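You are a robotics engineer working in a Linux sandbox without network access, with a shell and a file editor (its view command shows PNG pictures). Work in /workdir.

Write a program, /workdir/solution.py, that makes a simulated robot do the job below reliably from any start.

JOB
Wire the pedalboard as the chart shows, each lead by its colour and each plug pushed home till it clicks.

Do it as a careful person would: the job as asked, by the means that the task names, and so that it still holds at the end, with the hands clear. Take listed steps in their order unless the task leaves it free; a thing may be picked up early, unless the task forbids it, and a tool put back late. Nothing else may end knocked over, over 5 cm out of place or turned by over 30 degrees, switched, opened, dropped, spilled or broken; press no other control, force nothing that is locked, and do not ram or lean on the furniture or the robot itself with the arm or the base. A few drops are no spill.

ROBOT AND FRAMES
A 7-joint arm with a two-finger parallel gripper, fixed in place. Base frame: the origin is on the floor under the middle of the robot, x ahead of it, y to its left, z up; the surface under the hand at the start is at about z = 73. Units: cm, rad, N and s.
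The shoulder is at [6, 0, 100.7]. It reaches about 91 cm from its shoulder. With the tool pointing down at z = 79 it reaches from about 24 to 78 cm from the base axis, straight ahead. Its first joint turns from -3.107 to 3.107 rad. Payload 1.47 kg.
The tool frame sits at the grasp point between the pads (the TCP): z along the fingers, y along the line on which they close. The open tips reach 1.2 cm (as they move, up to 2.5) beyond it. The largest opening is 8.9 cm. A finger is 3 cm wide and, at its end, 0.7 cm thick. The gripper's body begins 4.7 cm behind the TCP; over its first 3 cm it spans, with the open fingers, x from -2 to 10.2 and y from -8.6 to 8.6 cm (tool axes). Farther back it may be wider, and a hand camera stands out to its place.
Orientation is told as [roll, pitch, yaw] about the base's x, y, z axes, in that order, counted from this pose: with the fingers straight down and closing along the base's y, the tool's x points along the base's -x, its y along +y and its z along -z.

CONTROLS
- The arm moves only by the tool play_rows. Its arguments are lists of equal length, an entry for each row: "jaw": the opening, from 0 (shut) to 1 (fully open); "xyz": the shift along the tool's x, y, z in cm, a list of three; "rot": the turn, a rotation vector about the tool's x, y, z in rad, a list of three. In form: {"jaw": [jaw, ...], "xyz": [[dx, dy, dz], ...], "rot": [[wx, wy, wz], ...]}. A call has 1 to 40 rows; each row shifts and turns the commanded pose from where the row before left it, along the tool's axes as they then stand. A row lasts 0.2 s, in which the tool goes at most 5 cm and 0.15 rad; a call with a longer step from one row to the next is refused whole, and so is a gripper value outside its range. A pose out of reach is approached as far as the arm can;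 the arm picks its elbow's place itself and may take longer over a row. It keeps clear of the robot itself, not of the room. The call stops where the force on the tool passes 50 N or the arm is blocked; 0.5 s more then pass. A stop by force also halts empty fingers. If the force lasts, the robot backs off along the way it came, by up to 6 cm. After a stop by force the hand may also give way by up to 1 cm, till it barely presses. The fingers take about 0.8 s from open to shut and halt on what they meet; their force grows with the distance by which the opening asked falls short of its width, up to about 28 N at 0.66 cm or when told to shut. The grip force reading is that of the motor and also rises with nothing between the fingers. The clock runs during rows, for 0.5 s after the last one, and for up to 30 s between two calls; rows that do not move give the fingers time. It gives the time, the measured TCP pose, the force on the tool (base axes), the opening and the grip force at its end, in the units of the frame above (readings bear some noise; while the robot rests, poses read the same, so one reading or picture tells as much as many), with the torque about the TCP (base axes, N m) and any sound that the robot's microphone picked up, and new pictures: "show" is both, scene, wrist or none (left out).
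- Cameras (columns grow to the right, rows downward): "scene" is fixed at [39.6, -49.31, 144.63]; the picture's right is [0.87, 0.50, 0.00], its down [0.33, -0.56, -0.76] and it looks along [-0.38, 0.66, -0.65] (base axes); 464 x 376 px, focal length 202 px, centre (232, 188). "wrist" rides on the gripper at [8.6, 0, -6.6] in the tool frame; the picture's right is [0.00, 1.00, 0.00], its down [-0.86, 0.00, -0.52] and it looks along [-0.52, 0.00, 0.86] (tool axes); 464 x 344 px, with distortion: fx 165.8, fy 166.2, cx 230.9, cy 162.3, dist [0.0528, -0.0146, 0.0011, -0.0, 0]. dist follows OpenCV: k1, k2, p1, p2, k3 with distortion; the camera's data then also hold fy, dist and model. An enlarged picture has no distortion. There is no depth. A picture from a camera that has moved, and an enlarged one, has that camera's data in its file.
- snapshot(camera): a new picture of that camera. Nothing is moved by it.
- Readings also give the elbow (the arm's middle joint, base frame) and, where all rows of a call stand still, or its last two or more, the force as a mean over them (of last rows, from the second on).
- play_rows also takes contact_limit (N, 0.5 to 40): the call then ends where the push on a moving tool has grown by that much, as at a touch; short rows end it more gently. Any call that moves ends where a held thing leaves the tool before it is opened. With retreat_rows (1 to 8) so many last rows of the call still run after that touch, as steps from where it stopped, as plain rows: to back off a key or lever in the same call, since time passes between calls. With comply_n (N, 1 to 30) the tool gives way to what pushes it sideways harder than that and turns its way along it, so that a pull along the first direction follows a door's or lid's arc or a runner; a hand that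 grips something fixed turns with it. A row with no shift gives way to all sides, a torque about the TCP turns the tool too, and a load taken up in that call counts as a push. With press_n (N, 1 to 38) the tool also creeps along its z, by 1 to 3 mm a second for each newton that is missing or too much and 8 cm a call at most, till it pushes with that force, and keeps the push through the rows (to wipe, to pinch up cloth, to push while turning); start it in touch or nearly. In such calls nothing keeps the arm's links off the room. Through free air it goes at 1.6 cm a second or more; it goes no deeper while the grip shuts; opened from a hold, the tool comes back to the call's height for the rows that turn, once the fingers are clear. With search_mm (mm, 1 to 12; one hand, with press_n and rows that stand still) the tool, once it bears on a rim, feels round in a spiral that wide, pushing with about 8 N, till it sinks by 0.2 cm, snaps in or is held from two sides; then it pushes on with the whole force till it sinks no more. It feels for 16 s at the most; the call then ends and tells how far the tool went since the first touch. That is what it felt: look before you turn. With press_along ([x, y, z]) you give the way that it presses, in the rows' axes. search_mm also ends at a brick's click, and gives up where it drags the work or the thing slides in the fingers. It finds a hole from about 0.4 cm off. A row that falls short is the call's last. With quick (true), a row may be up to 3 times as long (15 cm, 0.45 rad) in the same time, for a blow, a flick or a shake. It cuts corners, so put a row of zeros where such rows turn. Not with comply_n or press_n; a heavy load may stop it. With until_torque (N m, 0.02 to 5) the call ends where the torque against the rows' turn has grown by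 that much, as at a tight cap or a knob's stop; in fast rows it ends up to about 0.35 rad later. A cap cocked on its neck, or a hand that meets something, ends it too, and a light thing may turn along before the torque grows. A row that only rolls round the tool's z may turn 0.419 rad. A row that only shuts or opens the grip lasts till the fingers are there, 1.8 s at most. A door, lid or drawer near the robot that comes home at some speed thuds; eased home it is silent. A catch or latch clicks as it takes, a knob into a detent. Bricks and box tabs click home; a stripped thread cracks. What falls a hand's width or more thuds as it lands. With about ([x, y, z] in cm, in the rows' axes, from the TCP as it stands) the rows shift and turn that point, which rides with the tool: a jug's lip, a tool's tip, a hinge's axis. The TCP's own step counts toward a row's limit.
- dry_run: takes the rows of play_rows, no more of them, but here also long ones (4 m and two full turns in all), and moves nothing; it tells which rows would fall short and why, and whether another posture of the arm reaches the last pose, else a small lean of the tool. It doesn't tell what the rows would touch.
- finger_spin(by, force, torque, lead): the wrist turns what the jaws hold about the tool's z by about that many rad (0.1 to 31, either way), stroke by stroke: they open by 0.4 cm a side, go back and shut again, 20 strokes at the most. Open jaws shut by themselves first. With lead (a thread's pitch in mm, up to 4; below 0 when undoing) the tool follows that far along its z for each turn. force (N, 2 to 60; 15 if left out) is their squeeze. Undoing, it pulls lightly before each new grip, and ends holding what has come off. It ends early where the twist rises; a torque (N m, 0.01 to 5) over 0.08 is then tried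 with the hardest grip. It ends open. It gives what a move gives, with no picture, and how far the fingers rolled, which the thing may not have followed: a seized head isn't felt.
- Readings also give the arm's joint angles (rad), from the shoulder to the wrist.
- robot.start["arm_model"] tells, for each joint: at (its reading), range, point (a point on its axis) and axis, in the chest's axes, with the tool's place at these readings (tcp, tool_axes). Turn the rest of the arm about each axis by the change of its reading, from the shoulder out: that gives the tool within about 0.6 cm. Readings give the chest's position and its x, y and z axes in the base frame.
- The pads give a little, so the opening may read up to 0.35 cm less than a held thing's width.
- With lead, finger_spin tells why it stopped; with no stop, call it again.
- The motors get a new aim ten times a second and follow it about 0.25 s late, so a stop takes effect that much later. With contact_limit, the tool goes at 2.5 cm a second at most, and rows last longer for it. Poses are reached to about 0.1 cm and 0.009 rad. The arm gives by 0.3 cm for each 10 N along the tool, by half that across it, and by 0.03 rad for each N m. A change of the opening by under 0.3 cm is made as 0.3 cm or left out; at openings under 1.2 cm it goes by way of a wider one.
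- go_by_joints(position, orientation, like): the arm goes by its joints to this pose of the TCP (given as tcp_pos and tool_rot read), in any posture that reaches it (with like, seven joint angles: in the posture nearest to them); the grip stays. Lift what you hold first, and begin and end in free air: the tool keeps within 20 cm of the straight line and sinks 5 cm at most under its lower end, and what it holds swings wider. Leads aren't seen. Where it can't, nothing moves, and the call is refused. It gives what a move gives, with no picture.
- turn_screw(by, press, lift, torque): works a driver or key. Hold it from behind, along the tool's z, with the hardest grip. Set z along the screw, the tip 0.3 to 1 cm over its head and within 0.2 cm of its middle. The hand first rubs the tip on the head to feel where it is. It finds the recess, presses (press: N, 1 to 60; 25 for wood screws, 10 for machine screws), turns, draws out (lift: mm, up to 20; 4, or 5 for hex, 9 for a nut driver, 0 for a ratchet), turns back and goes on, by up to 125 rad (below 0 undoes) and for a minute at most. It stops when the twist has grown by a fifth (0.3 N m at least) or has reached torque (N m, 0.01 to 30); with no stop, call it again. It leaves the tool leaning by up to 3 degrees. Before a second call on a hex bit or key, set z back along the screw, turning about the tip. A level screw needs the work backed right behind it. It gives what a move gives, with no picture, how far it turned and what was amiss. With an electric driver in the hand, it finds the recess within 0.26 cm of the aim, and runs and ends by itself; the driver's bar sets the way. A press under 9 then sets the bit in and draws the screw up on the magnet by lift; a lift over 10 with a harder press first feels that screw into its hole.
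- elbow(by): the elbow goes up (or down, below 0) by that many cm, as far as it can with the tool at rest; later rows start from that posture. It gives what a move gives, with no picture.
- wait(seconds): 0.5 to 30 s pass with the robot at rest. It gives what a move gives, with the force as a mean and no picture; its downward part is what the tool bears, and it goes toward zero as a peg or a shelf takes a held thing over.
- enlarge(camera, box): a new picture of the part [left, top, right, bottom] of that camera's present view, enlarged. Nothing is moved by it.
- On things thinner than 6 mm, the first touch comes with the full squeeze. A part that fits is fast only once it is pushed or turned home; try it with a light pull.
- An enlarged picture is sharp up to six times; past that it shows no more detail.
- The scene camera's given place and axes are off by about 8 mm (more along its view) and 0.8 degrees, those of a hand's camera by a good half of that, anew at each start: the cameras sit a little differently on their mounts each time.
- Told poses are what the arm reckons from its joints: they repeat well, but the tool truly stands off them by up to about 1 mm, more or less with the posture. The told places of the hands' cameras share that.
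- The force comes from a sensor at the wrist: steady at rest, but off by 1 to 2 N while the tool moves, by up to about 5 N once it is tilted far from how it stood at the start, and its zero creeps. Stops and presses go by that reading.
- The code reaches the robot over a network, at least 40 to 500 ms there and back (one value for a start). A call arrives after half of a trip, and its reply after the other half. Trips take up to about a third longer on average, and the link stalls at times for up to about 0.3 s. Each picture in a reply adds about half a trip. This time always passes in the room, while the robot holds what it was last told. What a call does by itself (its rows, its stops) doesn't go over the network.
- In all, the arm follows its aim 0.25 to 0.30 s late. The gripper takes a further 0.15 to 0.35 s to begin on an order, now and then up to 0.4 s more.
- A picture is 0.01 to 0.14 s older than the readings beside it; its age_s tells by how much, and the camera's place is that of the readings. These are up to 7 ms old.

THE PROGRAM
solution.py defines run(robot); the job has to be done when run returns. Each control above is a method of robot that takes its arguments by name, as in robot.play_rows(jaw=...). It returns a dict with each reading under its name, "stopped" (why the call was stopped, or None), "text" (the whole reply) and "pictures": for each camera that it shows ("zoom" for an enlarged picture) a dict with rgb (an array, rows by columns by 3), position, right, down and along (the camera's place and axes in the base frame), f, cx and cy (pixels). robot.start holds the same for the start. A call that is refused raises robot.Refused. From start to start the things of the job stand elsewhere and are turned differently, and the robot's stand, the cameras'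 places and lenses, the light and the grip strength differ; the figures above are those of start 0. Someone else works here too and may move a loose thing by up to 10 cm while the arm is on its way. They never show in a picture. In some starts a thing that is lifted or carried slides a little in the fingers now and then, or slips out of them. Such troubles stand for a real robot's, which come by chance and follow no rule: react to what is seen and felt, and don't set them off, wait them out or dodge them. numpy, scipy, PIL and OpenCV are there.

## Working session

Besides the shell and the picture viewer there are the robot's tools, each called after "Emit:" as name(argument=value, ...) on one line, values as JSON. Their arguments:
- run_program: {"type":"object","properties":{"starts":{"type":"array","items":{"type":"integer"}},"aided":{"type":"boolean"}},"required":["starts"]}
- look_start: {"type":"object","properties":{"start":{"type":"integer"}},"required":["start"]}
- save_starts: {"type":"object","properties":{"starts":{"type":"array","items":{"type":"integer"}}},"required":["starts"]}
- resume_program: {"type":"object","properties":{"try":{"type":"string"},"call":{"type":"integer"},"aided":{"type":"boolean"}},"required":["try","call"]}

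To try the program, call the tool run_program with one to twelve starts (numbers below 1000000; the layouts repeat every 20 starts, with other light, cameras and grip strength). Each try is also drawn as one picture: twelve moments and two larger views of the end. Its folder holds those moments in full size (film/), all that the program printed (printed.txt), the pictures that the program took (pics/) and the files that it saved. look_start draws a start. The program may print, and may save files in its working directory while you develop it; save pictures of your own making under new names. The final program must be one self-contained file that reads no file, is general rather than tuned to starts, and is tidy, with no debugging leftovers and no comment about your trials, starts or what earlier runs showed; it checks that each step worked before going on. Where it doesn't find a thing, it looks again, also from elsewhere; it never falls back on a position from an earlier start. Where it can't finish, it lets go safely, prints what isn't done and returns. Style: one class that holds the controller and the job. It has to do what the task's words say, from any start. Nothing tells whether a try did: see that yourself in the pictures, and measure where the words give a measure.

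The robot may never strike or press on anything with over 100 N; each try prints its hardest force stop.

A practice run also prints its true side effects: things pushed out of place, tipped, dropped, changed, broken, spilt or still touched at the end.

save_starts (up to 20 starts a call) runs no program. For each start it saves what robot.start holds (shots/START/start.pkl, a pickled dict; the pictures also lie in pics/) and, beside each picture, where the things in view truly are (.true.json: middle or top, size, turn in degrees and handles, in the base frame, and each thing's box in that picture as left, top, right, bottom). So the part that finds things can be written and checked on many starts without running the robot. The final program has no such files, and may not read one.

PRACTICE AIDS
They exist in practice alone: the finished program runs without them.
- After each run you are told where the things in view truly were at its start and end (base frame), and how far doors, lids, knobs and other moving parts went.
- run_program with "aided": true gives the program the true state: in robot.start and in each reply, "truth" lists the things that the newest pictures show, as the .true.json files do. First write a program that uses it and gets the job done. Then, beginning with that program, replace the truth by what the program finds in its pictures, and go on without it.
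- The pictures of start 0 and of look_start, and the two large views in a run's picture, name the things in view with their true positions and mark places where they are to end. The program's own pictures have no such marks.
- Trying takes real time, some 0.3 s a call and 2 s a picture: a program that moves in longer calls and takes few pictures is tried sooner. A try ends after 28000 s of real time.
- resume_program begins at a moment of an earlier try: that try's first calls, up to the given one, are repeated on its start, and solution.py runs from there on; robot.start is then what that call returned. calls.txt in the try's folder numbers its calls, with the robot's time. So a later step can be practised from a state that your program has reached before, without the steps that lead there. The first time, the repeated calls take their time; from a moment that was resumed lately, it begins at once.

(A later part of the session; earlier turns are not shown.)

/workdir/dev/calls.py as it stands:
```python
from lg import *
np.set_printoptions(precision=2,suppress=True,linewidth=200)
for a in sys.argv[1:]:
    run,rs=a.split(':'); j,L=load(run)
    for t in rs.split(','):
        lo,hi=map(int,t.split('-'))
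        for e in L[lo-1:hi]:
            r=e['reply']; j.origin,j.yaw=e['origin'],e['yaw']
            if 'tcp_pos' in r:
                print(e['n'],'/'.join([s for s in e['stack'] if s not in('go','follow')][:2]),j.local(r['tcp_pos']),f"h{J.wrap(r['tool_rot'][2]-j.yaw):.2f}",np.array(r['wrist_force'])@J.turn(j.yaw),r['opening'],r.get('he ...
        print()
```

Emit:
run_program(starts=[0,1,7,5,11,3], aided=true)

```text
start 0: the program ran to its end; ended at 2137 s after 1214 calls; force stops 0; side effects: none; picture: runs/018_start0/film.png
truly, at the start (base frame, cm): red patch lead middle [20.8, 53.2, 74.3]; red jack plug middle [27.6, 43.8, 74.7], turned 125.0 degrees; red jack plug middle [30.3, 46.4, 74.7], turned 134.0 degrees; blue patch lead middle [62.3, 12.0, 74.3]; blue jack plug middle [53.8, 17.7, 74.7], turned 134.0 degrees; blue jack plug middle [56.5, 20.4, 74.7], turned 153.0 degrees; yellow power lead middle [13.5, 49.1, 74.2]; yellow power plug middle [18.7, 41.3, 74.5], turned 143.0 degrees; yellow power plug middle [21.3, 44.0, 74.5], turned 139.0 degrees; white power lead middle [37.5, 25.3, 74.2]; white power plug middle [29.5, 30.6, 74.5], turned 132.0 degrees; white power plug middle [32.2, 33.3, 74.5], turned 132.0 degrees; purple power lead middle [57.8, 5.2, 74.2]
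truly, at the end (base frame, cm): red patch lead middle [31.9, 37.2, 75.1]; red jack plug middle [34.0, 47.4, 74.7], turned 179.0 degrees; red jack plug middle [37.4, 46.5, 78.8], turned 139.0 degrees; blue patch lead middle [46.9, 24.4, 77.3]; blue jack plug middle [55.7, 28.3, 78.8], turned 173.0 degrees; blue jack plug middle [52.5, 31.5, 78.8], turned -45.0 degrees; yellow power lead middle [31.7, 40.2, 76.3]; yellow power plug middle [34.9, 48.1, 78.8], turned 120.0 degrees; yellow power plug middle [40.1, 42.6, 78.7], turned 129.0 degrees; white power lead middle [46.1, 33.9, 76.8]; white power plug middle [42.4, 40.7, 78.8], turned -79.0 degrees; white power plug middle [49.9, 33.2, 78.8], turned 135.0 degrees; purple power lead middle [45.1, 26.3, 77.1]; purple power plug middle [57.4, 25.7, 78.8], turned -173.0 degrees; purple power plug middle [44.6, 38.5, 78.8], turned -44.0 degrees; pedalboard middle [51.6, 42.4, 78.4], turned -45.0 degrees
Not done: the red lead is not in socket 7 from the left. ['white lead: the plug slipped out of the finge', 'white lead: PRETENDED slide', 'red lead: the plug slipped out of the fingers', 'red lead: something is in the way of the fing', 'red lead: something is in the way of the fing', 'red lead: the plug had to be drawn into the o', 'red lead: something is in the way of the fing', 'red lead: something is in the way of the fing'] retries 0 rocks 0 regrips 0

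start 1: the program ran to its end; ended at 1063 s after 548 calls; force stops 0; side effects: none; picture: runs/018_start1/film.png
truly, at the start (base frame, cm): red patch lead middle [9.3, 65.1, 74.3]; red jack plug middle [16.1, 55.7, 74.7], turned 118.0 degrees; red jack plug middle [18.7, 58.3, 74.7], turned 134.0 degrees; blue patch lead middle [50.7, 23.8, 74.3]; blue jack plug middle [42.2, 29.5, 74.7], turned 127.0 degrees; blue jack plug middle [44.9, 32.2, 74.7], turned 169.0 degrees; yellow power lead middle [2.0, 61.1, 74.2]; yellow power plug middle [7.1, 53.3, 74.5], turned 140.0 degrees; yellow power plug middle [9.8, 55.9, 74.5], turned 141.0 degrees; white power lead middle [25.9, 37.2, 74.2]; white power plug middle [17.9, 42.5, 74.5], turned 129.0 degrees; white power plug middle [20.6, 45.2, 74.5], turned 134.0 degrees; purple power lead middle [46.1, 17.0, 74.2]; purple power plug middle [37.0, 23.4, 74.5], turned 135.0 degrees; purple power plug middle [39.7, 26.1, 74.5], turned 135.0 degrees
truly, at the end (base frame, cm): red patch lead middle [23.8, 46.5, 77.2]; red jack plug middle [25.9, 58.3, 78.8], turned 124.0 degrees; red jack plug middle [36.7, 47.6, 78.8], turned -45.0 degrees; blue patch lead middle [35.1, 39.5, 77.6]; blue jack plug middle [44.1, 40.1, 78.8], turned -46.0 degrees; blue jack plug middle [40.9, 43.3, 78.8], turned -44.0 degrees; yellow power lead middle [20.4, 51.5, 76.9]; yellow power plug middle [23.4, 60.0, 78.8], turned 70.0 degrees; yellow power plug middle [28.7, 54.6, 78.8], turned -3.0 degrees; white power lead middle [32.1, 43.6, 76.3]; white power plug middle [30.9, 52.5, 78.8], turned -108.0 degrees; white power plug middle [38.3, 45.0, 78.8], turned -45.0 degrees; purple power lead middle [33.5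, 38.2, 77.3]; purple power plug middle [45.8, 37.5, 78.8], turned -65.0 degrees; purple power plug middle [33.0, 50.4, 78.8], turned -44.0 degrees; pedalboard middle [40.1, 54.2, 78.4], turned -45.0 degrees
Done: all plugs have clicked home. ['red lead: the plug slipped out of the fingers', 'blue lead: PRETENDED slide', 'blue lead: the plug had to be drawn into the ', 'purple lead: the plug slipped out of the fing', 'yellow lead: the plug slipped out of the fing', 'yellow lead: the plug had to be drawn into th'] retries 0 rocks 1 regrips 0

start 7: the program ran to its end; ended at 1139 s after 516 calls; force stops 0; side effects: none; picture: runs/018_start7/film.png
truly, at the start (base frame, cm): red patch lead middle [16.4, 72.2, 74.3]; red jack plug middle [23.1, 62.7, 74.7], turned 118.0 degrees; red jack plug middle [25.8, 65.4, 74.7], turned 134.0 degrees; blue patch lead middle [57.7, 30.9, 74.3]; blue jack plug middle [49.3, 36.6, 74.7], turned 127.0 degrees; blue jack plug middle [52.0, 39.2, 74.7], turned 169.0 degrees; yellow power lead middle [9.0, 68.1, 74.2]; yellow power plug middle [14.2, 60.3, 74.5], turned 140.0 degrees; yellow power plug middle [16.9, 63.0, 74.5], turned 141.0 degrees; white power lead middle [33.0, 44.3, 74.2]; purple power lead middle [53.2, 24.1, 74.2]; purple power plug middle [44.1, 30.5, 74.5], turned 135.0 degrees; purple power plug middle [46.8, 33.1, 74.5], turned 135.0 degrees
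truly, at the end (base frame, cm): red patch lead middle [32.4, 53.6, 76.8]; red jack plug middle [33.0, 65.4, 78.8], turned 97.0 degrees; red jack plug middle [43.7, 54.7, 78.8], turned -45.0 degrees; blue patch lead middle [42.7, 42.8, 76.9]; blue jack plug middle [51.3, 47.2, 78.8], turned -81.0 degrees; blue jack plug middle [48.0, 50.4, 78.8], turned -46.0 degrees; yellow power lead middle [27.6, 58.6, 76.9]; yellow power plug middle [30.5, 67.1, 78.8], turned 33.0 degrees; yellow power plug middle [35.8, 61.7, 78.8], turned -45.0 degrees; white power lead middle [38.3, 50.1, 76.9]; white power plug middle [38.0, 59.6, 78.8], turned -100.0 degrees; white power plug middle [45.4, 52.1, 78.8], turned -44.0 degrees; purple power lead middle [40.5, 45.1, 77.6]; purple power plug middle [52.9, 44.6, 78.8], turned -118.0 degrees; purple power plug middle [40.1, 57.5, 78.8], turned -45.0 degrees; pedalboard middle [47.2, 61.3, 78.4], turned -45.0 degrees
Done: all plugs have clicked home. ['red lead: PRETENDED slide', 'red lead: the plug slipped out of the fingers', 'blue lead: the plug slipped out of the finger', 'blue lead: the plug slipped out of the finger', 'blue lead: the plug had to be drawn into the '] retries 0 rocks 2 regrips 0

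start 5: the program ran to its end; ended at 2338 s after 1292 calls; force stops 0; side effects: none; picture: runs/018_start5/film.png
truly, at the start (base frame, cm): red patch lead middle [10.3, 64.4, 74.3]; red jack plug middle [17.1, 54.9, 74.7], turned 125.0 degrees; red jack plug middle [19.8, 57.6, 74.7], turned 134.0 degrees; blue patch lead middle [51.7, 23.0, 74.3]; blue jack plug middle [43.2, 28.7, 74.7], turned 134.0 degrees; blue jack plug middle [45.9, 31.4, 74.7], turned 152.0 degrees; yellow power lead middle [3.0, 60.3, 74.2]; yellow power plug middle [8.2, 52.5, 74.5], turned 143.0 degrees; yellow power plug middle [10.9, 55.2, 74.5], turned 138.0 degrees; white power lead middle [26.9, 36.4, 74.2]; white power plug middle [18.9, 41.7, 74.5], turned 131.0 degrees; white power plug middle [21.6, 44.4, 74.5], turned 131.0 degrees; purple power lead middle [47.1, 16.3, 74.2]; purple power plug middle [40.7, 25.3, 74.5], turned 138.0 degrees
truly, at the end (base frame, cm): red patch lead middle [27.2, 45.3, 78.5]; red jack plug middle [27.0, 57.6, 78.8], turned 36.0 degrees; red jack plug middle [37.7, 46.8, 78.8], turned -44.0 degrees; blue patch lead middle [36.2, 36.1, 77.4]; blue jack plug middle [45.2, 39.4, 78.8], turned -131.0 degrees; blue jack plug middle [42.0, 42.6, 78.8], turned -45.0 degrees; yellow power lead middle [21.4, 50.6, 77.6]; yellow power plug middle [24.4, 59.2, 78.8], turned -17.0 degrees; yellow power plug middle [29.8, 53.9, 78.8], turned -45.0 degrees; white power lead middle [30.2, 41.4, 79.6]; white power plug middle [32.4, 42.0, 76.1], turned -73.0 degrees; white power plug middle [39.4, 44.3, 78.8], turned -45.0 degrees; purple power lead middle [34.8, 37.8, 77.2]; purple power plug middle [46.9, 36.8, 78.8],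 turned -134.0 degrees; purple power plug middle [34.0, 49.6, 78.8], turned -47.0 degrees; pedalboard middle [41.1, 53.5, 78.4], turned -45.0 degrees
Not done: the white lead is not in socket 5 from the left. ['white lead: the plug slipped out of the finge', 'white lead: the plug had to be drawn into the', 'white lead: the plug is not clearly seen', 'white lead: the plug is not clearly seen', 'white lead: the plug is not clearly seen', 'white lead: the plug is not clearly seen', 'white lead: the plug is not clearly seen', 'white lead: the plug had to be drawn into the'] retries 0 rocks 1 regrips 0

start 11: the program ran to its end; ended at 2203 s after 1311 calls; force stops 0; side effects: none; picture: runs/018_start11/film.png
truly, at the start (base frame, cm): red patch lead middle [19.9, 61.6, 74.3]; red jack plug middle [26.7, 52.1, 74.7], turned 118.0 degrees; red jack plug middle [29.3, 54.8, 74.7], turned 134.0 degrees; blue patch lead middle [61.3, 20.2, 74.3]; blue jack plug middle [52.8, 25.9, 74.7], turned 127.0 degrees; blue jack plug middle [55.5, 28.6, 74.7], turned 169.0 degrees; yellow power lead middle [12.6, 57.5, 74.2]; yellow power plug middle [17.7, 49.7, 74.5], turned 140.0 degrees; yellow power plug middle [20.4, 52.4, 74.5], turned 141.0 degrees; white power lead middle [36.5, 33.7, 74.2]; white power plug middle [28.5, 38.9, 74.5], turned 129.0 degrees; white power plug middle [31.2, 41.6, 74.5], turned 134.0 degrees; purple power lead middle [56.7, 13.5, 74.2]
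truly, at the end (base frame, cm): red patch lead middle [34.7, 42.2, 76.2]; red jack plug middle [47.3, 44.0, 78.8], turned -16.0 degrees; red jack plug middle [36.5, 54.8, 78.8], turned -19.0 degrees; blue patch lead middle [45.9, 32.4, 77.5]; blue jack plug middle [54.8, 36.5, 78.8], turned -73.0 degrees; blue jack plug middle [51.5, 39.8, 78.8], turned -45.0 degrees; yellow power lead middle [32.6, 47.9, 78.0]; yellow power plug middle [39.3, 51.1, 78.8], turned 135.0 degrees; yellow power plug middle [33.9, 56.4, 78.8], turned -58.0 degrees; white power lead middle [41.9, 38.6, 76.4]; white power plug middle [35.7, 40.8, 76.0], turned 48.0 degrees; white power plug middle [49.0, 41.5, 78.8], turned -45.0 degrees; purple power lead middle [41.6, 32.7, 78.4]; purple power plug middle [56.4, 34.0, 78.8], turned -46.0 degrees; purple power plug middle [37.0, 41.4, 75.9], turned -12.0 degrees; pedalboard middle [50.7, 50.7, 78.4], turned -45.0 degrees
Not done: the purple lead is not in socket 6 from the left. ['red lead: the plug slipped out of the fingers', 'red lead: something is in the way of the fing', 'red lead: something is in the way of the fing', 'red lead: the plug had to be drawn into the o', 'red lead: the plug slipped out of the fingers', 'blue lead: the plug slipped out of the finger', 'purple lead: PRETENDED slide', 'yellow lead: the plug slipped out of the fing'] retries 0 rocks 1 regrips 0

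start 3: the program ran to its end; ended at 2013 s after 1136 calls; force stops 0; side effects: none; picture: runs/018_start3/film.png
truly, at the start (base frame, cm): red patch lead middle [8.1, 66.3, 74.3]; red jack plug middle [15.0, 56.8, 74.7], turned 125.0 degrees; red jack plug middle [17.6, 59.5, 74.7], turned 134.0 degrees; blue patch lead middle [49.8, 25.2, 74.3]; blue jack plug middle [41.3, 30.8, 74.7], turned 134.0 degrees; blue jack plug middle [44.0, 33.5, 74.7], turned 153.0 degrees; yellow power lead middle [0.9, 62.2, 74.2]; yellow power plug middle [6.1, 54.4, 74.5], turned 143.0 degrees; yellow power plug middle [8.7, 57.1, 74.5], turned 139.0 degrees; white power lead middle [24.9, 38.4, 74.2]; white power plug middle [16.9, 43.7, 74.5], turned 132.0 degrees; white power plug middle [19.6, 46.4, 74.5], turned 132.0 degrees; purple power lead middle [45.2, 18.4, 74.2]; purple power plug middle [36.1, 24.7, 74.5], turned 130.0 degrees; purple power plug middle [38.8, 27.4, 74.5], turned 139.0 degrees; pedalboard middle [39.0, 55.5, 78.4], turned -45.0 degrees
truly, at the end (base frame, cm): red patch lead middle [23.9, 47.5, 77.1]; red jack plug middle [24.9, 59.5, 78.8], turned 59.0 degrees; red jack plug middle [35.6, 48.8, 78.8], turned -44.0 degrees; blue patch lead middle [34.8, 37.0, 76.7]; blue jack plug middle [43.2, 41.4, 78.8], turned -90.0 degrees; blue jack plug middle [39.9, 44.6, 78.8], turned -46.0 degrees; yellow power lead middle [19.4, 52.6, 77.2]; yellow power plug middle [22.3, 61.2, 78.8], turned 108.0 degrees; yellow power plug middle [27.6, 55.8, 78.8], turned -45.0 degrees; white power lead middle [30.7, 44.6, 76.7]; white power plug middle [29.8, 53.7, 78.8], turned -49.0 degrees; white power plug middle [37.3, 46.3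, 78.8], turned -44.0 degrees; purple power lead middle [35.1, 33.6, 76.7]; purple power plug middle [44.9, 38.9, 78.8], turned -162.0 degrees; purple power plug middle [38.3, 43.0, 74.8], turned 148.0 degrees; pedalboard middle [39.0, 55.5, 78.4], turned -45.0 degrees
Not done: the purple lead is not in socket 6 from the left. ['white lead: the plug slipped out of the finge', 'white lead: PRETENDED slide', 'purple lead: the plug slipped out of the fing', 'purple lead: the plug is not clearly seen', 'purple lead: the plug had to be drawn into th', 'purple lead: the plug had to be drawn into th', 'purple lead: the plug had to be drawn into th', 'purple lead: there is no room to grip the plu'] retries 0 rocks 0 regrips 0
```

```bash
cd /workdir; for k in 0 5; do echo == $k; grep -vE 'refound|survey|slide|ring |seats|carry' runs/018_start$k/dev.txt | grep -A200 DROP | cut -c1-190 | grep -vE 'push [0-9]+ True' | head -62; done
```

```text
== 0
[76 t=150]   DROP white 1 [-6.38 -5.26  5.4 ] 0.0
white lead: the plug slipped out of the fingers
[101 t=200] fit white [-7.77  6.98] h0.47 s0.90 | dz0.16 p-0.00 s0.95 err [ 0.06 -0.12 -0.04] 0
[104 t=206]   take roll 0.0 gap 1.90 open 1.15 [-0.02 -0.04  0.07] j7 2.747 q [0.9 0.4 0. ]
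[111 t=220]   put back
[138 t=284] fit white [-7.9   6.41] h0.29 s0.89 | dz0.18 p0.01 s0.96 err [ 0.06 -0.11 -0.05] 0
[141 t=290]   take roll 0.0 gap 2.39 open 1.12 [-0.08 -0.1   0.1 ] j7 2.922 q [ 0.9  0.3 -0. ]
[164 t=337] fit red [-9.33 19.02] h-1.58 s0.93 | dz0.07 p-0.04 s0.95 err [-0.03 -0.13 -0.03] 0
[167 t=343]   take roll 0.0 gap 1.09 open 1.36 [0.   0.01 0.02] j7 -1.114 q [0.9 0.4 0.2]
[172 t=352]   DROP red 0 [-6.94 12.95  5.01] -0.0
red lead: the plug slipped out of the fingers
[200 t=412] fit red [-6.44 17.28] h0.16 s0.87 | dz0.22 p-0.01 s0.95 err [ 0.04 -0.05 -0.02] 0
[203 t=418]   take roll 0.0 gap 1.70 open 1.36 [ 0.02 -0.04  0.05] j7 -2.962 q [1.  0.4 0.1]
[232 t=467] fit red [-4.21 11.75] h0.42 s0.83 | dz0.21 p-0.01 s0.90 err [ 0.02 -0.05 -0.02] 0
[234 t=470]   take roll -0.12 gap 0.25 open 2.17 [-0.13  0.49  4.07] j7 3.051 q [ 1.1  0.4 -0.1]
red lead: something is in the way of the fingers
[257 t=516] fit red [-3.96 11.97] h0.55 s0.81 | dz0.17 p-0.02 s0.88 err [-0.01 -0.02 -0.01] 0
[259 t=519]   take roll -0.12 gap 0.04 open 2.17 [-0.27  0.43  3.96] j7 2.899 q [ 1.1  0.4 -0.1]
red lead: something is in the way of the fingers
[282 t=563] fit red [-3.98 12.02] h0.52 s0.84 | dz0.20 p0.01 s0.91 err [ 0.06 -0.04 -0.02] 0
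[282 t=563]   pinch [-3.98 12.02 -4.13] 0.52 0.0 -> [-5.78 10.99 -2.25] h0.50 o2.2 gap 0.39 spot [-8.   16.82 -3.8 ]
[287 t=574]   dragged to [-5.96 11.46  1.77] open 0.0
red lead: the plug had to be drawn into the open
[310 t=622] fit red [-3.83 11.89] h0.57 s0.80 | dz0.22 p-0.02 s0.88 err [-0.03 -0.09 -0.02] 0
[312 t=625]   take roll -0.12 gap 0.02 open 2.2 [-0.25  0.38  4.17] j7 2.855 q [ 1.2  0.4 -0.2]
red lead: something is in the way of the fingers
[335 t=668] fit red [-3.86 11.97] h0.58 s0.82 | dz0.19 p0.00 s0.89 err [-0.   -0.06 -0.03] 0
[338 t=672]   take roll -0.12 gap -0.01 open 2.2 [-0.13  0.44  3.94] j7 2.85 q [ 1.2  0.4 -0.2]
red lead: something is in the way of the fingers
[361 t=716] fit red [-3.83 11.95] h0.60 s0.80 | dz0.22 p-0.01 s0.89 err [ 0.04 -0.06 -0.02] 0
[361 t=716]   pinch [-3.83 11.95 -4.13] 0.6 0.0 -> [-5.54 10.79 -2.25] h0.50 o2.2 gap 0.21 spot [-8.   16.95 -3.8 ]
[366 t=726]   dragged to [-5.5  10.69  1.65] open 0.0
red lead: the plug had to be drawn into the open
[389 t=770] fit red [-3.82 11.96] h0.62 s0.79 | dz0.15 p-0.04 s0.88 err [ 0.01 -0.03 -0.01] 0
[391 t=773]   take roll -0.12 gap -0.05 open 2.2 [-0.25  0.39  4.1 ] j7 2.805 q [ 1.2  0.4 -0.2]
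red lead: something is in the way of the fingers
[414 t=819] fit red [-3.84 11.94] h0.58 s0.84 | dz0.12 p-0.01 s0.88 err [ 0.02 -0.07 -0.02] 0
[417 t=823]   take roll -0.12 gap 0.02 open 2.2 [-0.09  0.49  3.83] j7 2.838 q [ 1.2  0.4 -0.2]
red lead: something is in the way of the fingers
[440 t=870] fit blue [ -9.27 -20.04] h1.57 s0.91 | dz0.11 p-0.02 s0.94 err [ 0.03 -0.04 -0.02] 0
[443 t=876]   take roll 0.0 gap 1.14 open 1.36 [-0.04 -0.    0.  ] j7 0.963 q [ 0.6  0.5 -0.3]
[470 t=919] fit blue [ -5.62 -19.21] h-0.42 s0.85 | dz0.20 p0.01 s0.92 err [ 0.03 -0.   -0.02] 0
[473 t=925]   take roll 0.0 gap 1.11 open 1.36 [-0.04 -0.09  0.09] j7 2.88 q [ 0.8  0.6 -0.5]
[501 t=973] fit purple [-17.36 -19.71] h1.57 s0.97 | dz0.06 p-0.05 s0.98 err [-0.04 -0.04  0.06] 0
[504 t=980]   take roll 0.0 gap 1.41 open 1.05 [-0.05  0.03  0.09] j7 0.829 q [ 0.8  0.3 -0.5]
[528 t=1018] fit purple [-10.81 -20.33] h-0.13 s0.94 | dz0.10 p-0.05 s0.97 err [ 0.05 -0.06 -0.04] 0
[531 t=1024]   take roll 0.0 gap 3.87 open 1.15 [0.01 0.01 0.03] j7 2.705 q [ 0.5  0.4 -0.2]
[555 t=1070] fit yellow [-17.32  22.67] h-1.57 s0.89 | dz0.07 p-0.01 s0.90 err [ 0.02 -0.04  0.06] 0
[558 t=1076]   take roll 0.0 gap 1.46 open 1.08 [0.01 0.   0.04] j7 -1.063 q [1.3 0.3 0. ]
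[581 t=1118] fit yellow [-12.17  21.41] h0.90 s0.91 | dz0.16 p-0.00 s0.93 err [ 0.03 -0.04 -0.14] -4
[584 t=1124]   take roll 0.0 gap 3.31 open 1.15 [-0.01 -0.01  0.06] j7 2.716 q [1.  0.3 0.2]
[589 t=1136]   DROP yellow 1 [-5.05  8.35  5.26] 0.0
yellow lead: the plug slipped out of the fingers
[615 t=1180] fit yellow [-3.6   8.47] h-0.48 s0.59 | dz0.80 p0.40 s0.95 err [-0.1  -0.08  0.24] -26
[615 t=1180]   pinch [-3.79  8.7  -3.45] -0.62 0.4 -> [-4.22  8.56 -2.13] h-0.25 o2.2 gap -0.19 spot [-8.   5.3 -3.8]
[622 t=1196]   dragged to [-7.95  5.28 -1.84] open 1.08
yellow lead: the plug had to be drawn into the open
[650 t=1250] fit yellow [-7.38  5.52] h-1.07 s0.81 | dz0.22 p0.24 s0.91 err [ 0.09 -0.14 -0.14] -18
[653 t=1257]   take roll 0.06 gap 0.15 open 1.12 [-0.05 -0.02  0.07] j7 -2.271 q [0.6 0.4 0.2]
[689 t=1313] fit red [-4.1  11.92] h0.49 s0.80 | dz0.25 p0.00 s0.88 err [-0.   -0.12 -0.02] 0
[692 t=1317]   take roll -0.12 gap 0.17 open 2.23 [-0.14  0.43  3.88] j7 3.037 q [1.  0.4 0.1]
red lead: something is in the way of the fingers
== 5
[78 t=158]   DROP white 1 [-4.35 -5.6   3.9 ] 0.0
white lead: the plug slipped out of the fingers
[107 t=224] fit white [-2.87  3.41] h-2.67 s0.21 | dz1.97 p-0.80 s0.57 err [-0.41  0.04  1.15] -45
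[107 t=224]   pinch [-3.19  3.94 -2.28] -3.06 -0.8 -> [-4.57  3.42 -0.16] h0.50 o3.0 gap 0.16 spot [-8.    7.14 -3.8 ]
[114 t=241]   dragged to [-5.26  3.54  0.33] open 0.41
white lead: the plug had to be drawn into the open
[146 t=323] fit white [-3.22  4.02] h0.57 s0.48 | dz0.41 p0.13 s0.58 err [ 0.11 -0.25 -0.77] -37
white lead: the plug is not clearly seen
[174 t=398] fit white [-3.2   4.01] h0.57 s0.55 | dz0.01 p-0.09 s0.57 err [ 0.13 -0.25 -0.76] -37
white lead: the plug is not clearly seen
[194 t=442] fit white [-2.73  4.24] h0.66 s0.32 | dz1.89 p0.16 s0.52 err [-0.12  0.31  1.12] -37
white lead: the plug is not clearly seen
[221 t=506] fit white [-3.19  3.97] h0.59 s0.49 | dz0.22 p-0.03 s0.54 err [ 0.14 -0.31 -0.77] -37
white lead: the plug is not clearly seen
[241 t=549] fit white [-2.55  4.4 ] h0.57 s0.32 | dz1.93 p0.04 s0.52 err [-0.01  0.41  1.17] -37
white lead: the plug is not clearly seen
[269 t=621] fit white [-3.19  4.07] h0.57 s0.52 | dz0.48 p0.28 s0.64 err [-0.02 -0.19 -0.31] -37
[269 t=621]   pinch [-3.36  4.09 -3.77] 0.48 0.28 -> [-5.05  3.47 -1.94] h0.25 o2.2 gap 0.24 spot [-8.    7.09 -3.8 ]
[281 t=649]   dragged to [-5.92  3.76 -1.48] open 0.52
white lead: the plug had to be drawn into the open
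[306 t=702] fit white [-6.11  3.58] h-3.12 s0.36 | dz2.37 p0.35 s0.39 err [-3.32 -0.62 -0.46] -26
white lead: the plug is not clearly seen
[327 t=748] fit red [-9.23 19.09] h-1.57 s0.90 | dz-0.12 p-0.06 s0.92 err [-0.08 -0.12  0.06] 0
[330 t=754]   take roll 0.0 gap 1.09 open 1.36 [ 0.01 -0.01  0.01] j7 -0.866 q [1.3 0.6 0.2]
[357 t=796] fit red [-4.86 18.8 ] h0.35 s0.90 | dz0.12 p-0.00 s0.93 err [-0.06 -0.14  0.06] 0
[360 t=802]   take roll 0.0 gap 0.90 open 1.45 [ 0.02 -0.06  0.07] j7 -2.686 q [1.  0.7 0.4]
[391 t=859] fit blue [ -9.36 -20.09] h1.57 s0.92 | dz0.17 p0.02 s0.95 err [-0.2  -0.01  0.06] 0
[394 t=865]   take roll 0.0 gap 1.23 open 1.36 [-0.   -0.01  0.07] j7 1.412 q [0.6 0.3 0. ]
[422 t=913] fit blue [ -5.6  -19.37] h-0.43 s0.86 | dz0.21 p0.02 s0.92 err [-0.16 -0.07  0.06] 0
[425 t=920]   take roll 0.0 gap 1.02 open 1.39 [-0.02 -0.03  0.06] j7 -2.731 q [0.5 0.4 0.2]
[430 t=929]   DROP blue 1 [ -9.21 -14.61   5.06] -0.25
blue lead: the plug slipped out of the fingers
[454 t=971] fit blue [ -4.39 -19.64] h-0.39 s0.86 | dz0.21 p-0.00 s0.92 err [-0.06 -0.11  0.06] 0
[457 t=977]   take roll 0.0 gap 0.23 open 1.45 [0.05 0.04 0.07] j7 -2.73 q [0.4 0.5 0.3]
   [461] t=982.5 ['go', 'feel_way', 'move_held'] heard=None stopped=stopped in row 6: the held thing left the tool; the commanded pose is now the measured one
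blue lead: the plug slipped out of the fingers
[483 t=1026] fit blue [ -5.22 -21.52] h-0.59 s0.88 | dz0.17 p0.01 s0.92 err [-0.15 -0.07  0.05] 0
[486 t=1032]   take roll 0.0 gap 0.12 open 1.39 [-0.04 -0.01  0.1 ] j7 -2.59 q [0.4 0.4 0.2]
[493 t=1046]   put back
[520 t=1104] fit blue [ -8.33 -21.41] h-0.69 s0.75 | dz0.35 p0.12 s0.93 err [-0.05 -0.18  0.05] -8
[523 t=1110]   take roll 0.0 gap 1.29 open 1.36 [-0.03  0.01  0.09] j7 -2.484 q [0.3 0.4 0.3]
[540 t=1138]   rock True -0.34 [-1.11  0.02 -0.1 ] [-18.73  -2.65   3.3 ] -> [-8.06 -1.29 -2.5 ] False
[556 t=1164] fit purple [-17.33 -19.72] h1.57 s0.95 | dz0.06 p-0.01 s0.96 err [-0.1  -0.07  0.13] 0
[559 t=1170]   take roll 0.0 gap 1.48 open 1.07 [-0.02 -0.03  0.09] j7 1.408 q [0.5 0.2 0.1]
[582 t=1213] fit purple [-10.98 -20.29] h-0.11 s0.90 | dz0.28 p-0.04 s0.97 err [-0.12 -0.09  0.03] 0
[585 t=1219]   take roll 0.0 gap 4.28 open 1.13 [-0.    0.04  0.07] j7 -2.681 q [-0.4  0.5  1. ]
[610 t=1263] fit yellow [-17.37  22.69] h-1.58 s0.95 | dz0.04 p-0.01 s0.96 err [-0.09 -0.08  0.13] 0
[613 t=1269]   take roll 0.0 gap 1.41 open 1.04 [0.04 0.03 0.04] j7 -0.824 q [ 1.6  0.5 -0. ]
[617 t=1276]   DROP yellow 0 [-13.33  20.49   5.18] -0.98
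yellow lead: the plug slipped out of the fingers
[642 t=1314] fit yellow [-16.28  20.6 ] h-1.24 s0.93 | dz0.00 p-0.04 s0.93 err [ 0.   -0.11  0.13] 0
[645 t=1320]   take roll 0.0 gap 0.83 open 1.04 [-0.   -0.    0.04] j7 -0.969 q [1.1 0.5 0.4]
[669 t=1361] fit yellow [-12.49  21.36] h1.11 s0.91 | dz0.07 p-0.07 s0.93 err [-0.11 -0.14  0.03] 0
[672 t=1367]   take roll 0.0 gap 3.15 open 1.13 [ 0.05 -0.01  0.06] j7 2.723 q [1.4 0.5 0. ]
[710 t=1431] fit white [-6.06  3.65] h-3.10 s0.32 | dz2.27 p0.63 s0.54 err [-2.97  0.11  1.75] -26
white lead: the plug is not clearly seen
[732 t=1465] fit white [-5.94  3.67] h-3.09 s0.34 | dz2.45 p0.70 s0.55 err [-2.94  0.12  1.93] -26
white lead: the plug is not clearly seen
[754 t=1498] fit white [-5.95  3.67] h-3.12 s0.36 | dz2.48 p0.76 s0.54 err [-2.93  0.13  1.96] -26
white lead: the plug is not clearly seen
[777 t=1533] fit white [-5.96  3.68] h-3.14 s0.36 | dz2.42 p0.73 s0.55 err [-2.91  0.14  1.89] -26
white lead: the plug is not clearly seen
```

```bash
cd /workdir/dev; cat sh.py | head -30; python3 calls.py 018_start5:107-116 | cut -c1-220;  python3 calls.py 018_start5:269-283 | cut -c1-220; python3 calls.py 018_start5:455-463 | cut -c1-220; python3 sh.py 3 1 018_start5:104-107,018_start5:144-146,018_start5:304-306
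```

```text
from lg import *
# python3 sh.py cols scale run:n,n,n run:lo-hi
ims=[];lab=[]
for a in sys.argv[3:]:
    r,ns=a.split(':'); j,L=load(r); P=pics(L)
    for t in ns.split(','):
        lo,hi=(map(int,t.split('-')) if '-' in t else (int(t),int(t)))
        if hi==0: lo=hi=P[-1]['n']
        for e in P:
            if lo<=e['n']<=hi: ims.append(bgr(list(e['reply']['pictures'].values())[0]['rgb'])); lab.append(f"{r[4:]} {e['n']}")
mont(ims,'/workdir/dev/a.png',int(sys.argv[1]),float(sys.argv[2]),lab)
108 travel/hover [-2.27  3.71 13.94] h-2.67 [ 0.42  0.   -0.4 ] 2.99   
109 wind_wrist/travel [-4.51  3.39 13.95] h-0.13 [ 0.57 -0.14 -0.1 ] 2.99   
110 travel/hover [-4.55  3.44  9.8 ] h0.50 [0.42 0.   0.  ] 2.99   
111 feel_way/draw_out [-4.58  3.45 -0.18] h0.50 [0.07 0.5  0.2 ] 2.99   
112 open_to/draw_out [-4.82  3.62 -0.13] h0.51 [-5.23  1.41  2.9 ] 0.35   
113 feel_way/draw_out [-5.29  3.55  0.31] h0.50 [-1.77  0.78  5.2 ] 0.41  stopped in row 5: F changed by as much as was aske 
114 feel_way/draw_out [-5.26  3.54  0.33] h0.50 [1.62 1.91 1.1 ] 0.41  stopped in row 2: F changed by as much as was aske 
115 release/release [-5.26  3.53  0.33] h0.50 [1.98 2.12 0.8 ] 0.41   
116 open_to/release [-5.3   3.45  0.27] h0.50 [ 0.35 -0.07 -0.1 ] 2.99   

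270 travel/hover [-4.75  4.91 14.08] h0.56 [ 0.07 -0.35 -0.2 ] 2.2   
271 wind_wrist/travel [-5.03  3.44 14.03] h-0.13 [ 0.14 -0.14 -0.1 ] 2.2   
272 travel/hover [-5.01  3.52  8.09] h0.25 [ 0.14 -0.14  0.  ] 2.2   
273 feel_way/draw_out [-4.91  3.58  0.54] h0.25 [-0.64  0.35  3.3 ] 2.2  stopped in row 22: F changed by as much as was ask 
274 feel_way/draw_out [-5.2   3.38 -2.02] h0.25 [-0.57  0.85  1.7 ] 2.2   
275 open_to/draw_out [-5.25  3.59 -1.9 ] h0.25 [-0.78  3.18  1.8 ] 0.52   
276 feel_way/draw_out [-5.75  3.63 -1.49] h0.25 [1.48 1.63 1.7 ] 0.52  stopped in row 4: F changed by as much as was aske 
277 feel_way/draw_out [-6.04  3.68 -1.19] h0.25 [3.32 1.49 1.6 ] 0.52  stopped in row 4: F changed by as much as was aske 
278 feel_way/draw_out [-5.88  3.73 -1.51] h0.25 [2.47 1.35 2.5 ] 0.52  stopped in row 2: F changed by as much as was aske 
279 feel_way/draw_out [-5.98  3.71 -1.35] h0.25 [3.11 1.42 1.9 ] 0.52  stopped in row 2: F changed by as much as was aske 
280 feel_way/draw_out [-5.88  3.74 -1.5 ] h0.25 [2.76 1.35 2.1 ] 0.52  stopped in row 2: F changed by as much as was aske 
281 feel_way/draw_out [-5.92  3.76 -1.48] h0.25 [3.18 1.63 2.4 ] 0.52  stopped in row 2: F changed by as much as was aske 
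282 release/release [-5.95  3.73 -1.42] h0.25 [3.74 1.92 2.4 ] 0.52   
283 open_to/release [-5.92  3.75 -1.35] h0.25 [ 0.21 -0.07  0.  ] 2.2   

455 take/take [ -4.97 -19.37   2.86] h-0.39 [ 0.5  -0.35  0.2 ] 2.09   
456 feel_way/take [ -4.96 -19.35  -2.16] h-0.39 [ 0.35 -0.21  0.1 ] 2.09   
457 open_to/take [ -4.94 -19.35  -2.13] h-0.39 [ 0.35 -0.49  0.3 ] 1.45   
459 feel_way/move_held [ -4.94 -19.37  -1.31] h-0.39 [ 0.5  -0.35 -0.1 ] 1.45   
460 feel_way/move_held [ -9.34 -19.31  -1.26] h-0.39 [ 0.5  -0.49 -0.2 ] 1.45   
461 feel_way/move_held [ -9.28 -19.27   1.61] h-0.39 [ 0.07 -0.35  0.  ] 0.0  stopped in row 6: the held thing left the tool; the commanded pose is  
462 feel_way/move_held [ -9.34 -19.44   4.98] h-0.39 [ 0.35 -0.49  0.  ] 0.0   
463 travel/put_camera [ -9.33 -19.39  13.91] h-0.39 [ 0.64 -0.35 -0.1 ] 0.0   
Traceback (most recent call last):
  File "/workdir/dev/sh.py", line 5, in <module>
    r,ns=a.split(':'); j,L=load(r); P=pics(L)
    ^^^^
ValueError: too many values to unpack (expected 2)
```

View /workdir/dev/a.png

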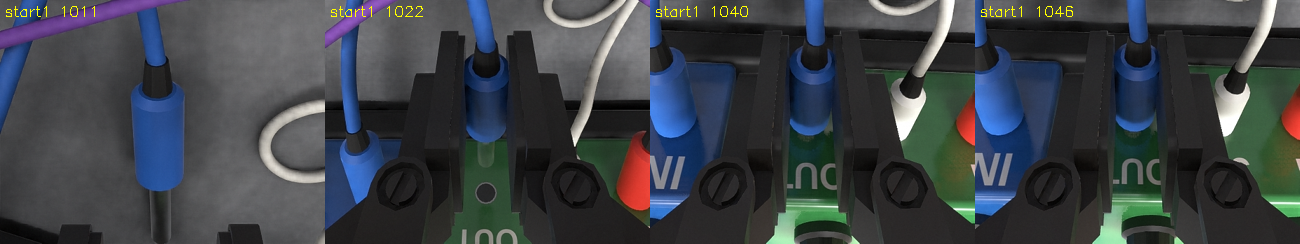

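```bash
cd /workdir/dev; python3 sh.py 3 1 018_start5:104-107,144-146,304-306; grep -l 'left the tool' ../runs/*/dev.txt | tr '\n' ' '; echo; grep -h 'left the tool' ../runs/*/dev.txt | wc -l;  cd ..; for k in 11 3; do echo == $k; grep -vE 'refound|survey|slide|ring |seats|carry' runs/018_start$k/dev.txt | grep -A200 DROP | cut -c1-170 | grep -E 'DROP|purple|white|pinch|dragged|put back' | head -42; done
```

```text
../runs/011_start20/dev.txt ../runs/015_start1/dev.txt ../runs/015_start8/dev.txt ../runs/018_start5/dev.txt 
5
== 11
[104 t=205]   DROP red 0 [-6.71 12.85  2.58] -0.0
[217 t=405]   pinch [-4.32 11.32 -4.13] 0.35 0.0 -> [-6.27 10.61 -2.25] h0.25 o2.2 gap 0.20 spot [-8.    5.92 -3.8 ]
[224 t=421]   dragged to [-8.01  5.95 -1.85] open 1.37
[349 t=645]   DROP blue 1 [ -9.18 -19.1    3.38] -0.45
[410 t=758] fit purple [-17.38 -19.69] h1.57 s0.95 | dz0.09 p-0.04 s0.97 err [-0.01 -0.1   0.07] 0
[420 t=778]   put back
[450 t=841] fit purple [-14.31 -18.62] h1.16 s0.97 | dz0.16 p0.00 s0.98 err [ 0.02 -0.05 -0.01] -3
[476 t=889] fit purple [-10.16 -21.9 ] h-1.00 s0.90 | dz-0.06 p-0.01 s0.91 err [-0.12  0.1  -0.01] 0
[510 t=954]   DROP yellow 0 [-8.47 17.    5.31] -0.24
[592 t=1082]   pinch [-4.69 16.38 -4.25] 0.74 0.0 -> [-6.86 15.04 -2.25] h0.25 o3.0 gap 0.20 spot [-8.   19.78 -3.8 ]
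[600 t=1105]   dragged to [-7.9  19.69 -1.93] open 0.29
[694 t=1248] fit white [-4.31  1.41] h-1.10 s0.68 | dz0.58 p0.11 s0.80 err [-0.19 -0.07  0.35] -11
[694 t=1248]   pinch [-4.56  1.61 -3.67] -1.08 0.11 -> [-5.82  2.83 -1.98] h-0.50 o3.0 gap 0.17 spot [-12.4    4.21  -3.8 ]
[703 t=1265]   dragged to [-5.65  2.93 -1.29] open 0.23
white lead: the plug had to be drawn into the open
[727 t=1301] fit white [-4.26  1.5 ] h-0.92 s0.76 | dz0.06 p0.11 s0.81 err [ 0.01 -0.21 -0.12] -10
[727 t=1301]   pinch [-4.26  1.5  -4.25] -0.92 0.0 -> [-5.65  2.64 -2.25] h-0.50 o3.0 gap 0.32 spot [-12.6   4.5  -3.8]
[733 t=1314]   dragged to [-6.04  2.78 -1.75] open 1.12
white lead: the plug had to be drawn into the open
[757 t=1351] fit white [-4.24  1.93] h-0.73 s0.63 | dz0.59 p0.24 s0.80 err [-0.17  0.08  0.36] -14
[757 t=1351]   pinch [-4.49  2.12 -3.66] -0.72 0.24 -> [-5.46  2.37 -2.06] h-0.25 o3.0 gap 0.26 spot [-13.     4.52  -3.8 ]
[765 t=1369]   dragged to [-10.42   3.71  -1.84] open 1.12
white lead: the plug had to be drawn into the open
white lead: the plug is not where it was
white lead: the plug is not where it was
white lead: the plug is not where it was
white lead: the plug is not where it was
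white lead: the plug is not where it was
white lead: the plug is not where it was
white lead: the plug is not where it was
white lead: the plug is not where it was
white lead: the plug is not where it was
white lead: the plug is not where it was
white lead: the plug is not where it was
white lead: the plug is not where it was
white lead: the plug is not where it was
white lead: the plug is not where it was
white lead: the plug is not where it was
white lead: the plug is not where it was
white lead: the plug is not where it was
purple lead: the plug is not where it was
purple lead: the plug is not where it was
== 3
[48 t=89]   DROP white 0 [-17.2    6.54   1.9 ] 1.57
white lead: the plug slipped out of the fingers
[74 t=141] fit white [-17.24   7.51] h1.55 s0.92 | dz0.02 p-0.03 s0.92 err [ 0.02 -0.06  0.09] 0
[85 t=160]   put back
[114 t=233] fit white [-17.07   7.6 ] h1.41 s0.89 | dz0.04 p0.00 s0.90 err [ 0.04 -0.12  0.08] 0
[142 t=284] fit white [-12.15   8.72] h2.18 s0.93 | dz0.03 p-0.05 s0.94 err [ 0.02 -0.08  0.08] 0
[295 t=547] fit purple [-17.34 -19.66] h1.58 s0.95 | dz0.09 p-0.03 s0.97 err [ 0.   -0.07  0.08] 0
[322 t=595] fit purple [-10.81 -20.29] h-0.18 s0.96 | dz0.01 p-0.06 s0.97 err [-0.03 -0.08 -0.02] 0
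[329 t=610]   DROP purple 1 [ -9.63 -10.84   5.08] -0.11
purple lead: the plug slipped out of the fingers
[354 t=650] fit purple [-3.86 -9.21] h-0.47 s0.34 | dz1.37 p0.31 s0.51 err [-0.62 -0.37  0.54] -39
purple lead: the plug is not clearly seen
[375 t=681] fit purple [-3.47 -9.45] h0.12 s0.24 | dz0.96 p0.62 s0.87 err [ 0.02 -0.11  0.11] -39
[375 t=681]   pinch [-4.02 -9.83 -3.29] 0.28 0.62 -> [ -6.3  -10.2   -0.74] h0.00 o3.0 gap 0.26 spot [ -8.   -18.03  -3.8 ]
[379 t=691]   dragged to [ -6.29 -10.21   2.04] open 0.0
purple lead: the plug had to be drawn into the open
[404 t=735] fit purple [-4.08 -8.74] h0.60 s0.32 | dz0.09 p0.85 s0.63 err [ 0.67  0.39 -0.87] -42
[404 t=735]   pinch [-4.26 -8.84 -4.16] 0.66 0.85 -> [-5.99 -9.98 -1.34] h0.50 o2.2 gap 0.31 spot [-12.8   -3.04  -3.8 ]
[408 t=744]   dragged to [-6.18 -9.48  1.84] open 0.0
purple lead: the plug had to be drawn into the open
[434 t=792] fit purple [-4.22 -8.82] h0.67 s0.42 | dz0.57 p0.61 s0.82 err [ 0.14  0.07 -0.18] -37
[434 t=792]   pinch [-4.75 -9.22 -3.68] 0.68 0.61 -> [-6.26 -9.9  -1.61] h0.25 o3.0 gap 0.22 spot [-12.6   -3.62  -3.8 ]
[444 t=816]   dragged to [-6.58 -8.96 -1.34] open 0.33
purple lead: the plug had to be drawn into the open
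[470 t=864] fit purple [-3.14 -8.72] h0.45 s0.82 | dz0.13 p0.19 s0.93 err [ 0.09 -0.05 -0.1 ] -14
[470 t=864]   pinch [-3.16 -8.72 -4.12] 0.42 0.19 -> [-5.5  -9.85 -2.22] h0.50 o2.2 gap -0.38 spot [-12.4   -4.52  -3.8 ]
purple lead: there is no room to grip the plug
[493 t=907] fit purple [-3.13 -8.69] h0.45 s0.83 | dz0.28 p0.20 s0.94 err [ 0.05 -0.07  0.06] -14
[493 t=907]   pinch [-3.23 -8.74 -3.97] 0.44 0.2 -> [-5.55 -9.89 -2.05] h0.50 o2.2 gap -0.28 spot [-12.6   -4.34  -3.8 ]
[498 t=917]   dragged to [-5.78 -9.3   2.  ] open 0.08
purple lead: the plug had to be drawn into the open
[524 t=969] fit purple [-2.96 -8.55] h0.43 s0.89 | dz0.29 p0.13 s0.96 err [ 0.16 -0.05 -0.11] -11
[524 t=969]   pinch [-2.96 -8.55 -4.25] 0.43 0.0 -> [-5.4  -9.48 -2.25] h0.25 o2.2 gap -0.38 spot [-12.4   -4.55  -3.8 ]
purple lead: there is no room to grip the plug
[547 t=1012] fit purple [-2.98 -8.55] h0.43 s0.90 | dz0.30 p0.13 s0.96 err [ 0.14 -0.04 -0.1 ] -11
[547 t=1012]   pinch [-2.98 -8.55 -4.25] 0.43 0.0 -> [-5.34 -9.71 -2.25] h0.50 o2.2 gap -0.37 spot [-12.4   -4.75  -3.8 ]
purple lead: there is no room to grip the plug
[635 t=1165] fit purple [-3.09 -8.56] h0.45 s0.82 | dz0.47 p0.15 s0.95 err [-0.07 -0.15  0.33] -11
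[635 t=1165]   pinch [-3.32 -8.68 -3.78] 0.43 0.15 -> [-5.65 -9.83 -1.93] h0.50 o2.2 gap -0.15 spot [-12.6   -4.68  -3.8 ]
[639 t=1173]   dragged to [-5.89 -9.34  2.09] open 0.08
purple lead: the plug had to be drawn into the open
[665 t=1220] fit purple [-2.87 -8.45] h0.39 s0.77 | dz0.57 p0.20 s0.92 err [-0.07 -0.14  0.34] -13
```

View /workdir/dev/a.png

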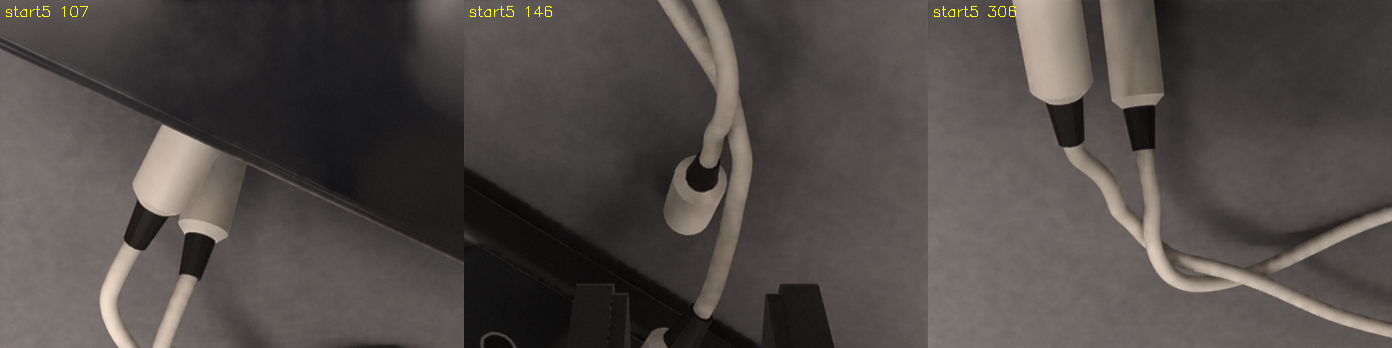

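```bash
cd /workdir; for r in 011_start20 015_start1 015_start8; do echo == $r; grep -B4 -A1 'left the tool' runs/$r/dev.txt | cut -c1-170; done; echo; for f in runs/01[0-8]*/dev.txt; do awk -v f=$f '/ slide /{ if ($4>0.25 || $4<-0.25 || $6>4.5 || $6<-4.5) n++; m++ } END{printf "%s %d/%d; ", substr(f,6,12), n, m}' $f; done
```

```text
== 011_start20
[266 t=518]   ring 0.85 [-0.01 -0.01  0.  ] in-hand err [ 0.05  0.01 -0.  ]
[272 t=527]   push 10 True 0.45 [0.06 0.05 0.04] [-10.46   1.72   4.9 ] max 15.3
[282 t=549] fit purple [ -7.67 -15.88] h-0.68 s0.89 | dz0.04 p-0.01 s0.89 err [-0.04 -0.09 -0.05]
[285 t=556]   take roll 0.0 gap 0.47 open 1.06 [-0.04 -0.19  0.18] j7 -2.693
   [287] t=558.1 ['move_held', 'carry_to', 'carry_to'] heard=None stopped=stopped in row 2: the held thing left the tool; the commanded pose is now the measured one
purple lead: the plug was held up on its way (stopped in row 2: the held thing left the tool; the commanded pose is now the measured one)
[287 t=558]   set down [ -8.24 -15.44  -1.53]
== 015_start1
[1194 t=2275]   put back
   [1198] t=2279.8 ['go', 'feel_way', 'move_held'] heard=pop stopped=
[1240 t=2347] fit red [-8.88 -4.8 ] h-0.38 s0.56 | dz0.56 p-0.01 s0.85 err [-0.13  0.05  0.23] 0
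[1244 t=2356]   take roll 0.0 gap 1.20 open 1.45 [-0.23  0.05 -0.03] j7 -2.457 q [0.7 0.3 0.3]
   [1246] t=2357.4 ['go', 'feel_way', 'move_held'] heard=None stopped=stopped in row 2: the held thing left the tool; the commanded pose is now the measured one
   [1248] t=2361.2 ['go', 'feel_way', 'move_held'] heard=pop stopped=stopped in row 10: the force on the tool changed by as much as was asked; the commanded pose now lies
== 015_start8
white lead: there is no room to grip the plug
[133 t=304]   cord near [-17.37  -0.39  -4.25] namespace(position=array([-17.4 ,  -0.49,  -2.25]), heading=np.float64(0.7853981633974483))
[151 t=337] fit white [-15.01  -1.26] h0.66 s0.88 | dz0.32 p0.05 s0.90 err [-0.08  0.   -0.03] -2
[154 t=344]   take roll 0.22 gap -0.06 open 1.08 [-0.    0.01  0.04] j7 2.356 q [-0.2  0.1  0.3]
   [158] t=352.2 ['go', 'feel_way', 'move_held'] heard=None stopped=stopped in row 9: the held thing left the tool; the commanded pose is now the measured one
white lead: the plug slipped out of the fingers

010_start0/d 0/0; 010_start1/d 0/0; 010_start11/ 0/0; 010_start2/d 0/0; 010_start7/d 0/0; 010_start8/d 0/0; 011_start20/ 0/0; 011_start22/ 0/0; 011_start23/ 0/0; 011_start24/ 0/0; 011_start27/ 0/0; 011_start30/ 0/0; 012_start20/ 0/10; 012_start22/ 0/10; 012_start27/ 0/10; 012_start43/ 0/10; 012_start46/ 1/11; 012_start56/ 3/10; 013_start100 0/10; 013_start101 1/10; 013_start102 0/10; 013_start103 0/10; 013_start104 0/10; 013_start105 0/11; 013_start106 0/10; 013_start107 2/10; 013_start108 8/68; 013_start109 0/10; 013_start110 0/10; 013_start111 0/10; 014_start101 1/11; 014_start105 0/10; 014_start108 0/10; 014_start46/ 0/11; 015_start0/d 2/10; 015_start1/d 0/11; 015_start10/ 2/12; 015_start4/d 1/14; 015_start7/d 3/13; 015_start8/d 0/11; 016_start0/d 0/10; 016_start1/d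 4/14; 016_start11/ 0/10; 016_start2/d 0/11; 016_start5/d 4/14; 016_start7/d 1/11; 017_start1/d 0/11; 017_start3/d 1/11; 017_start4/d 1/11; 018_start0/d 0/10; 018_start1/d 0/11; 018_start11/ 1/11; 018_start3/d 0/10; 018_start5/d 2/12; 018_start7/d 0/11; 
```

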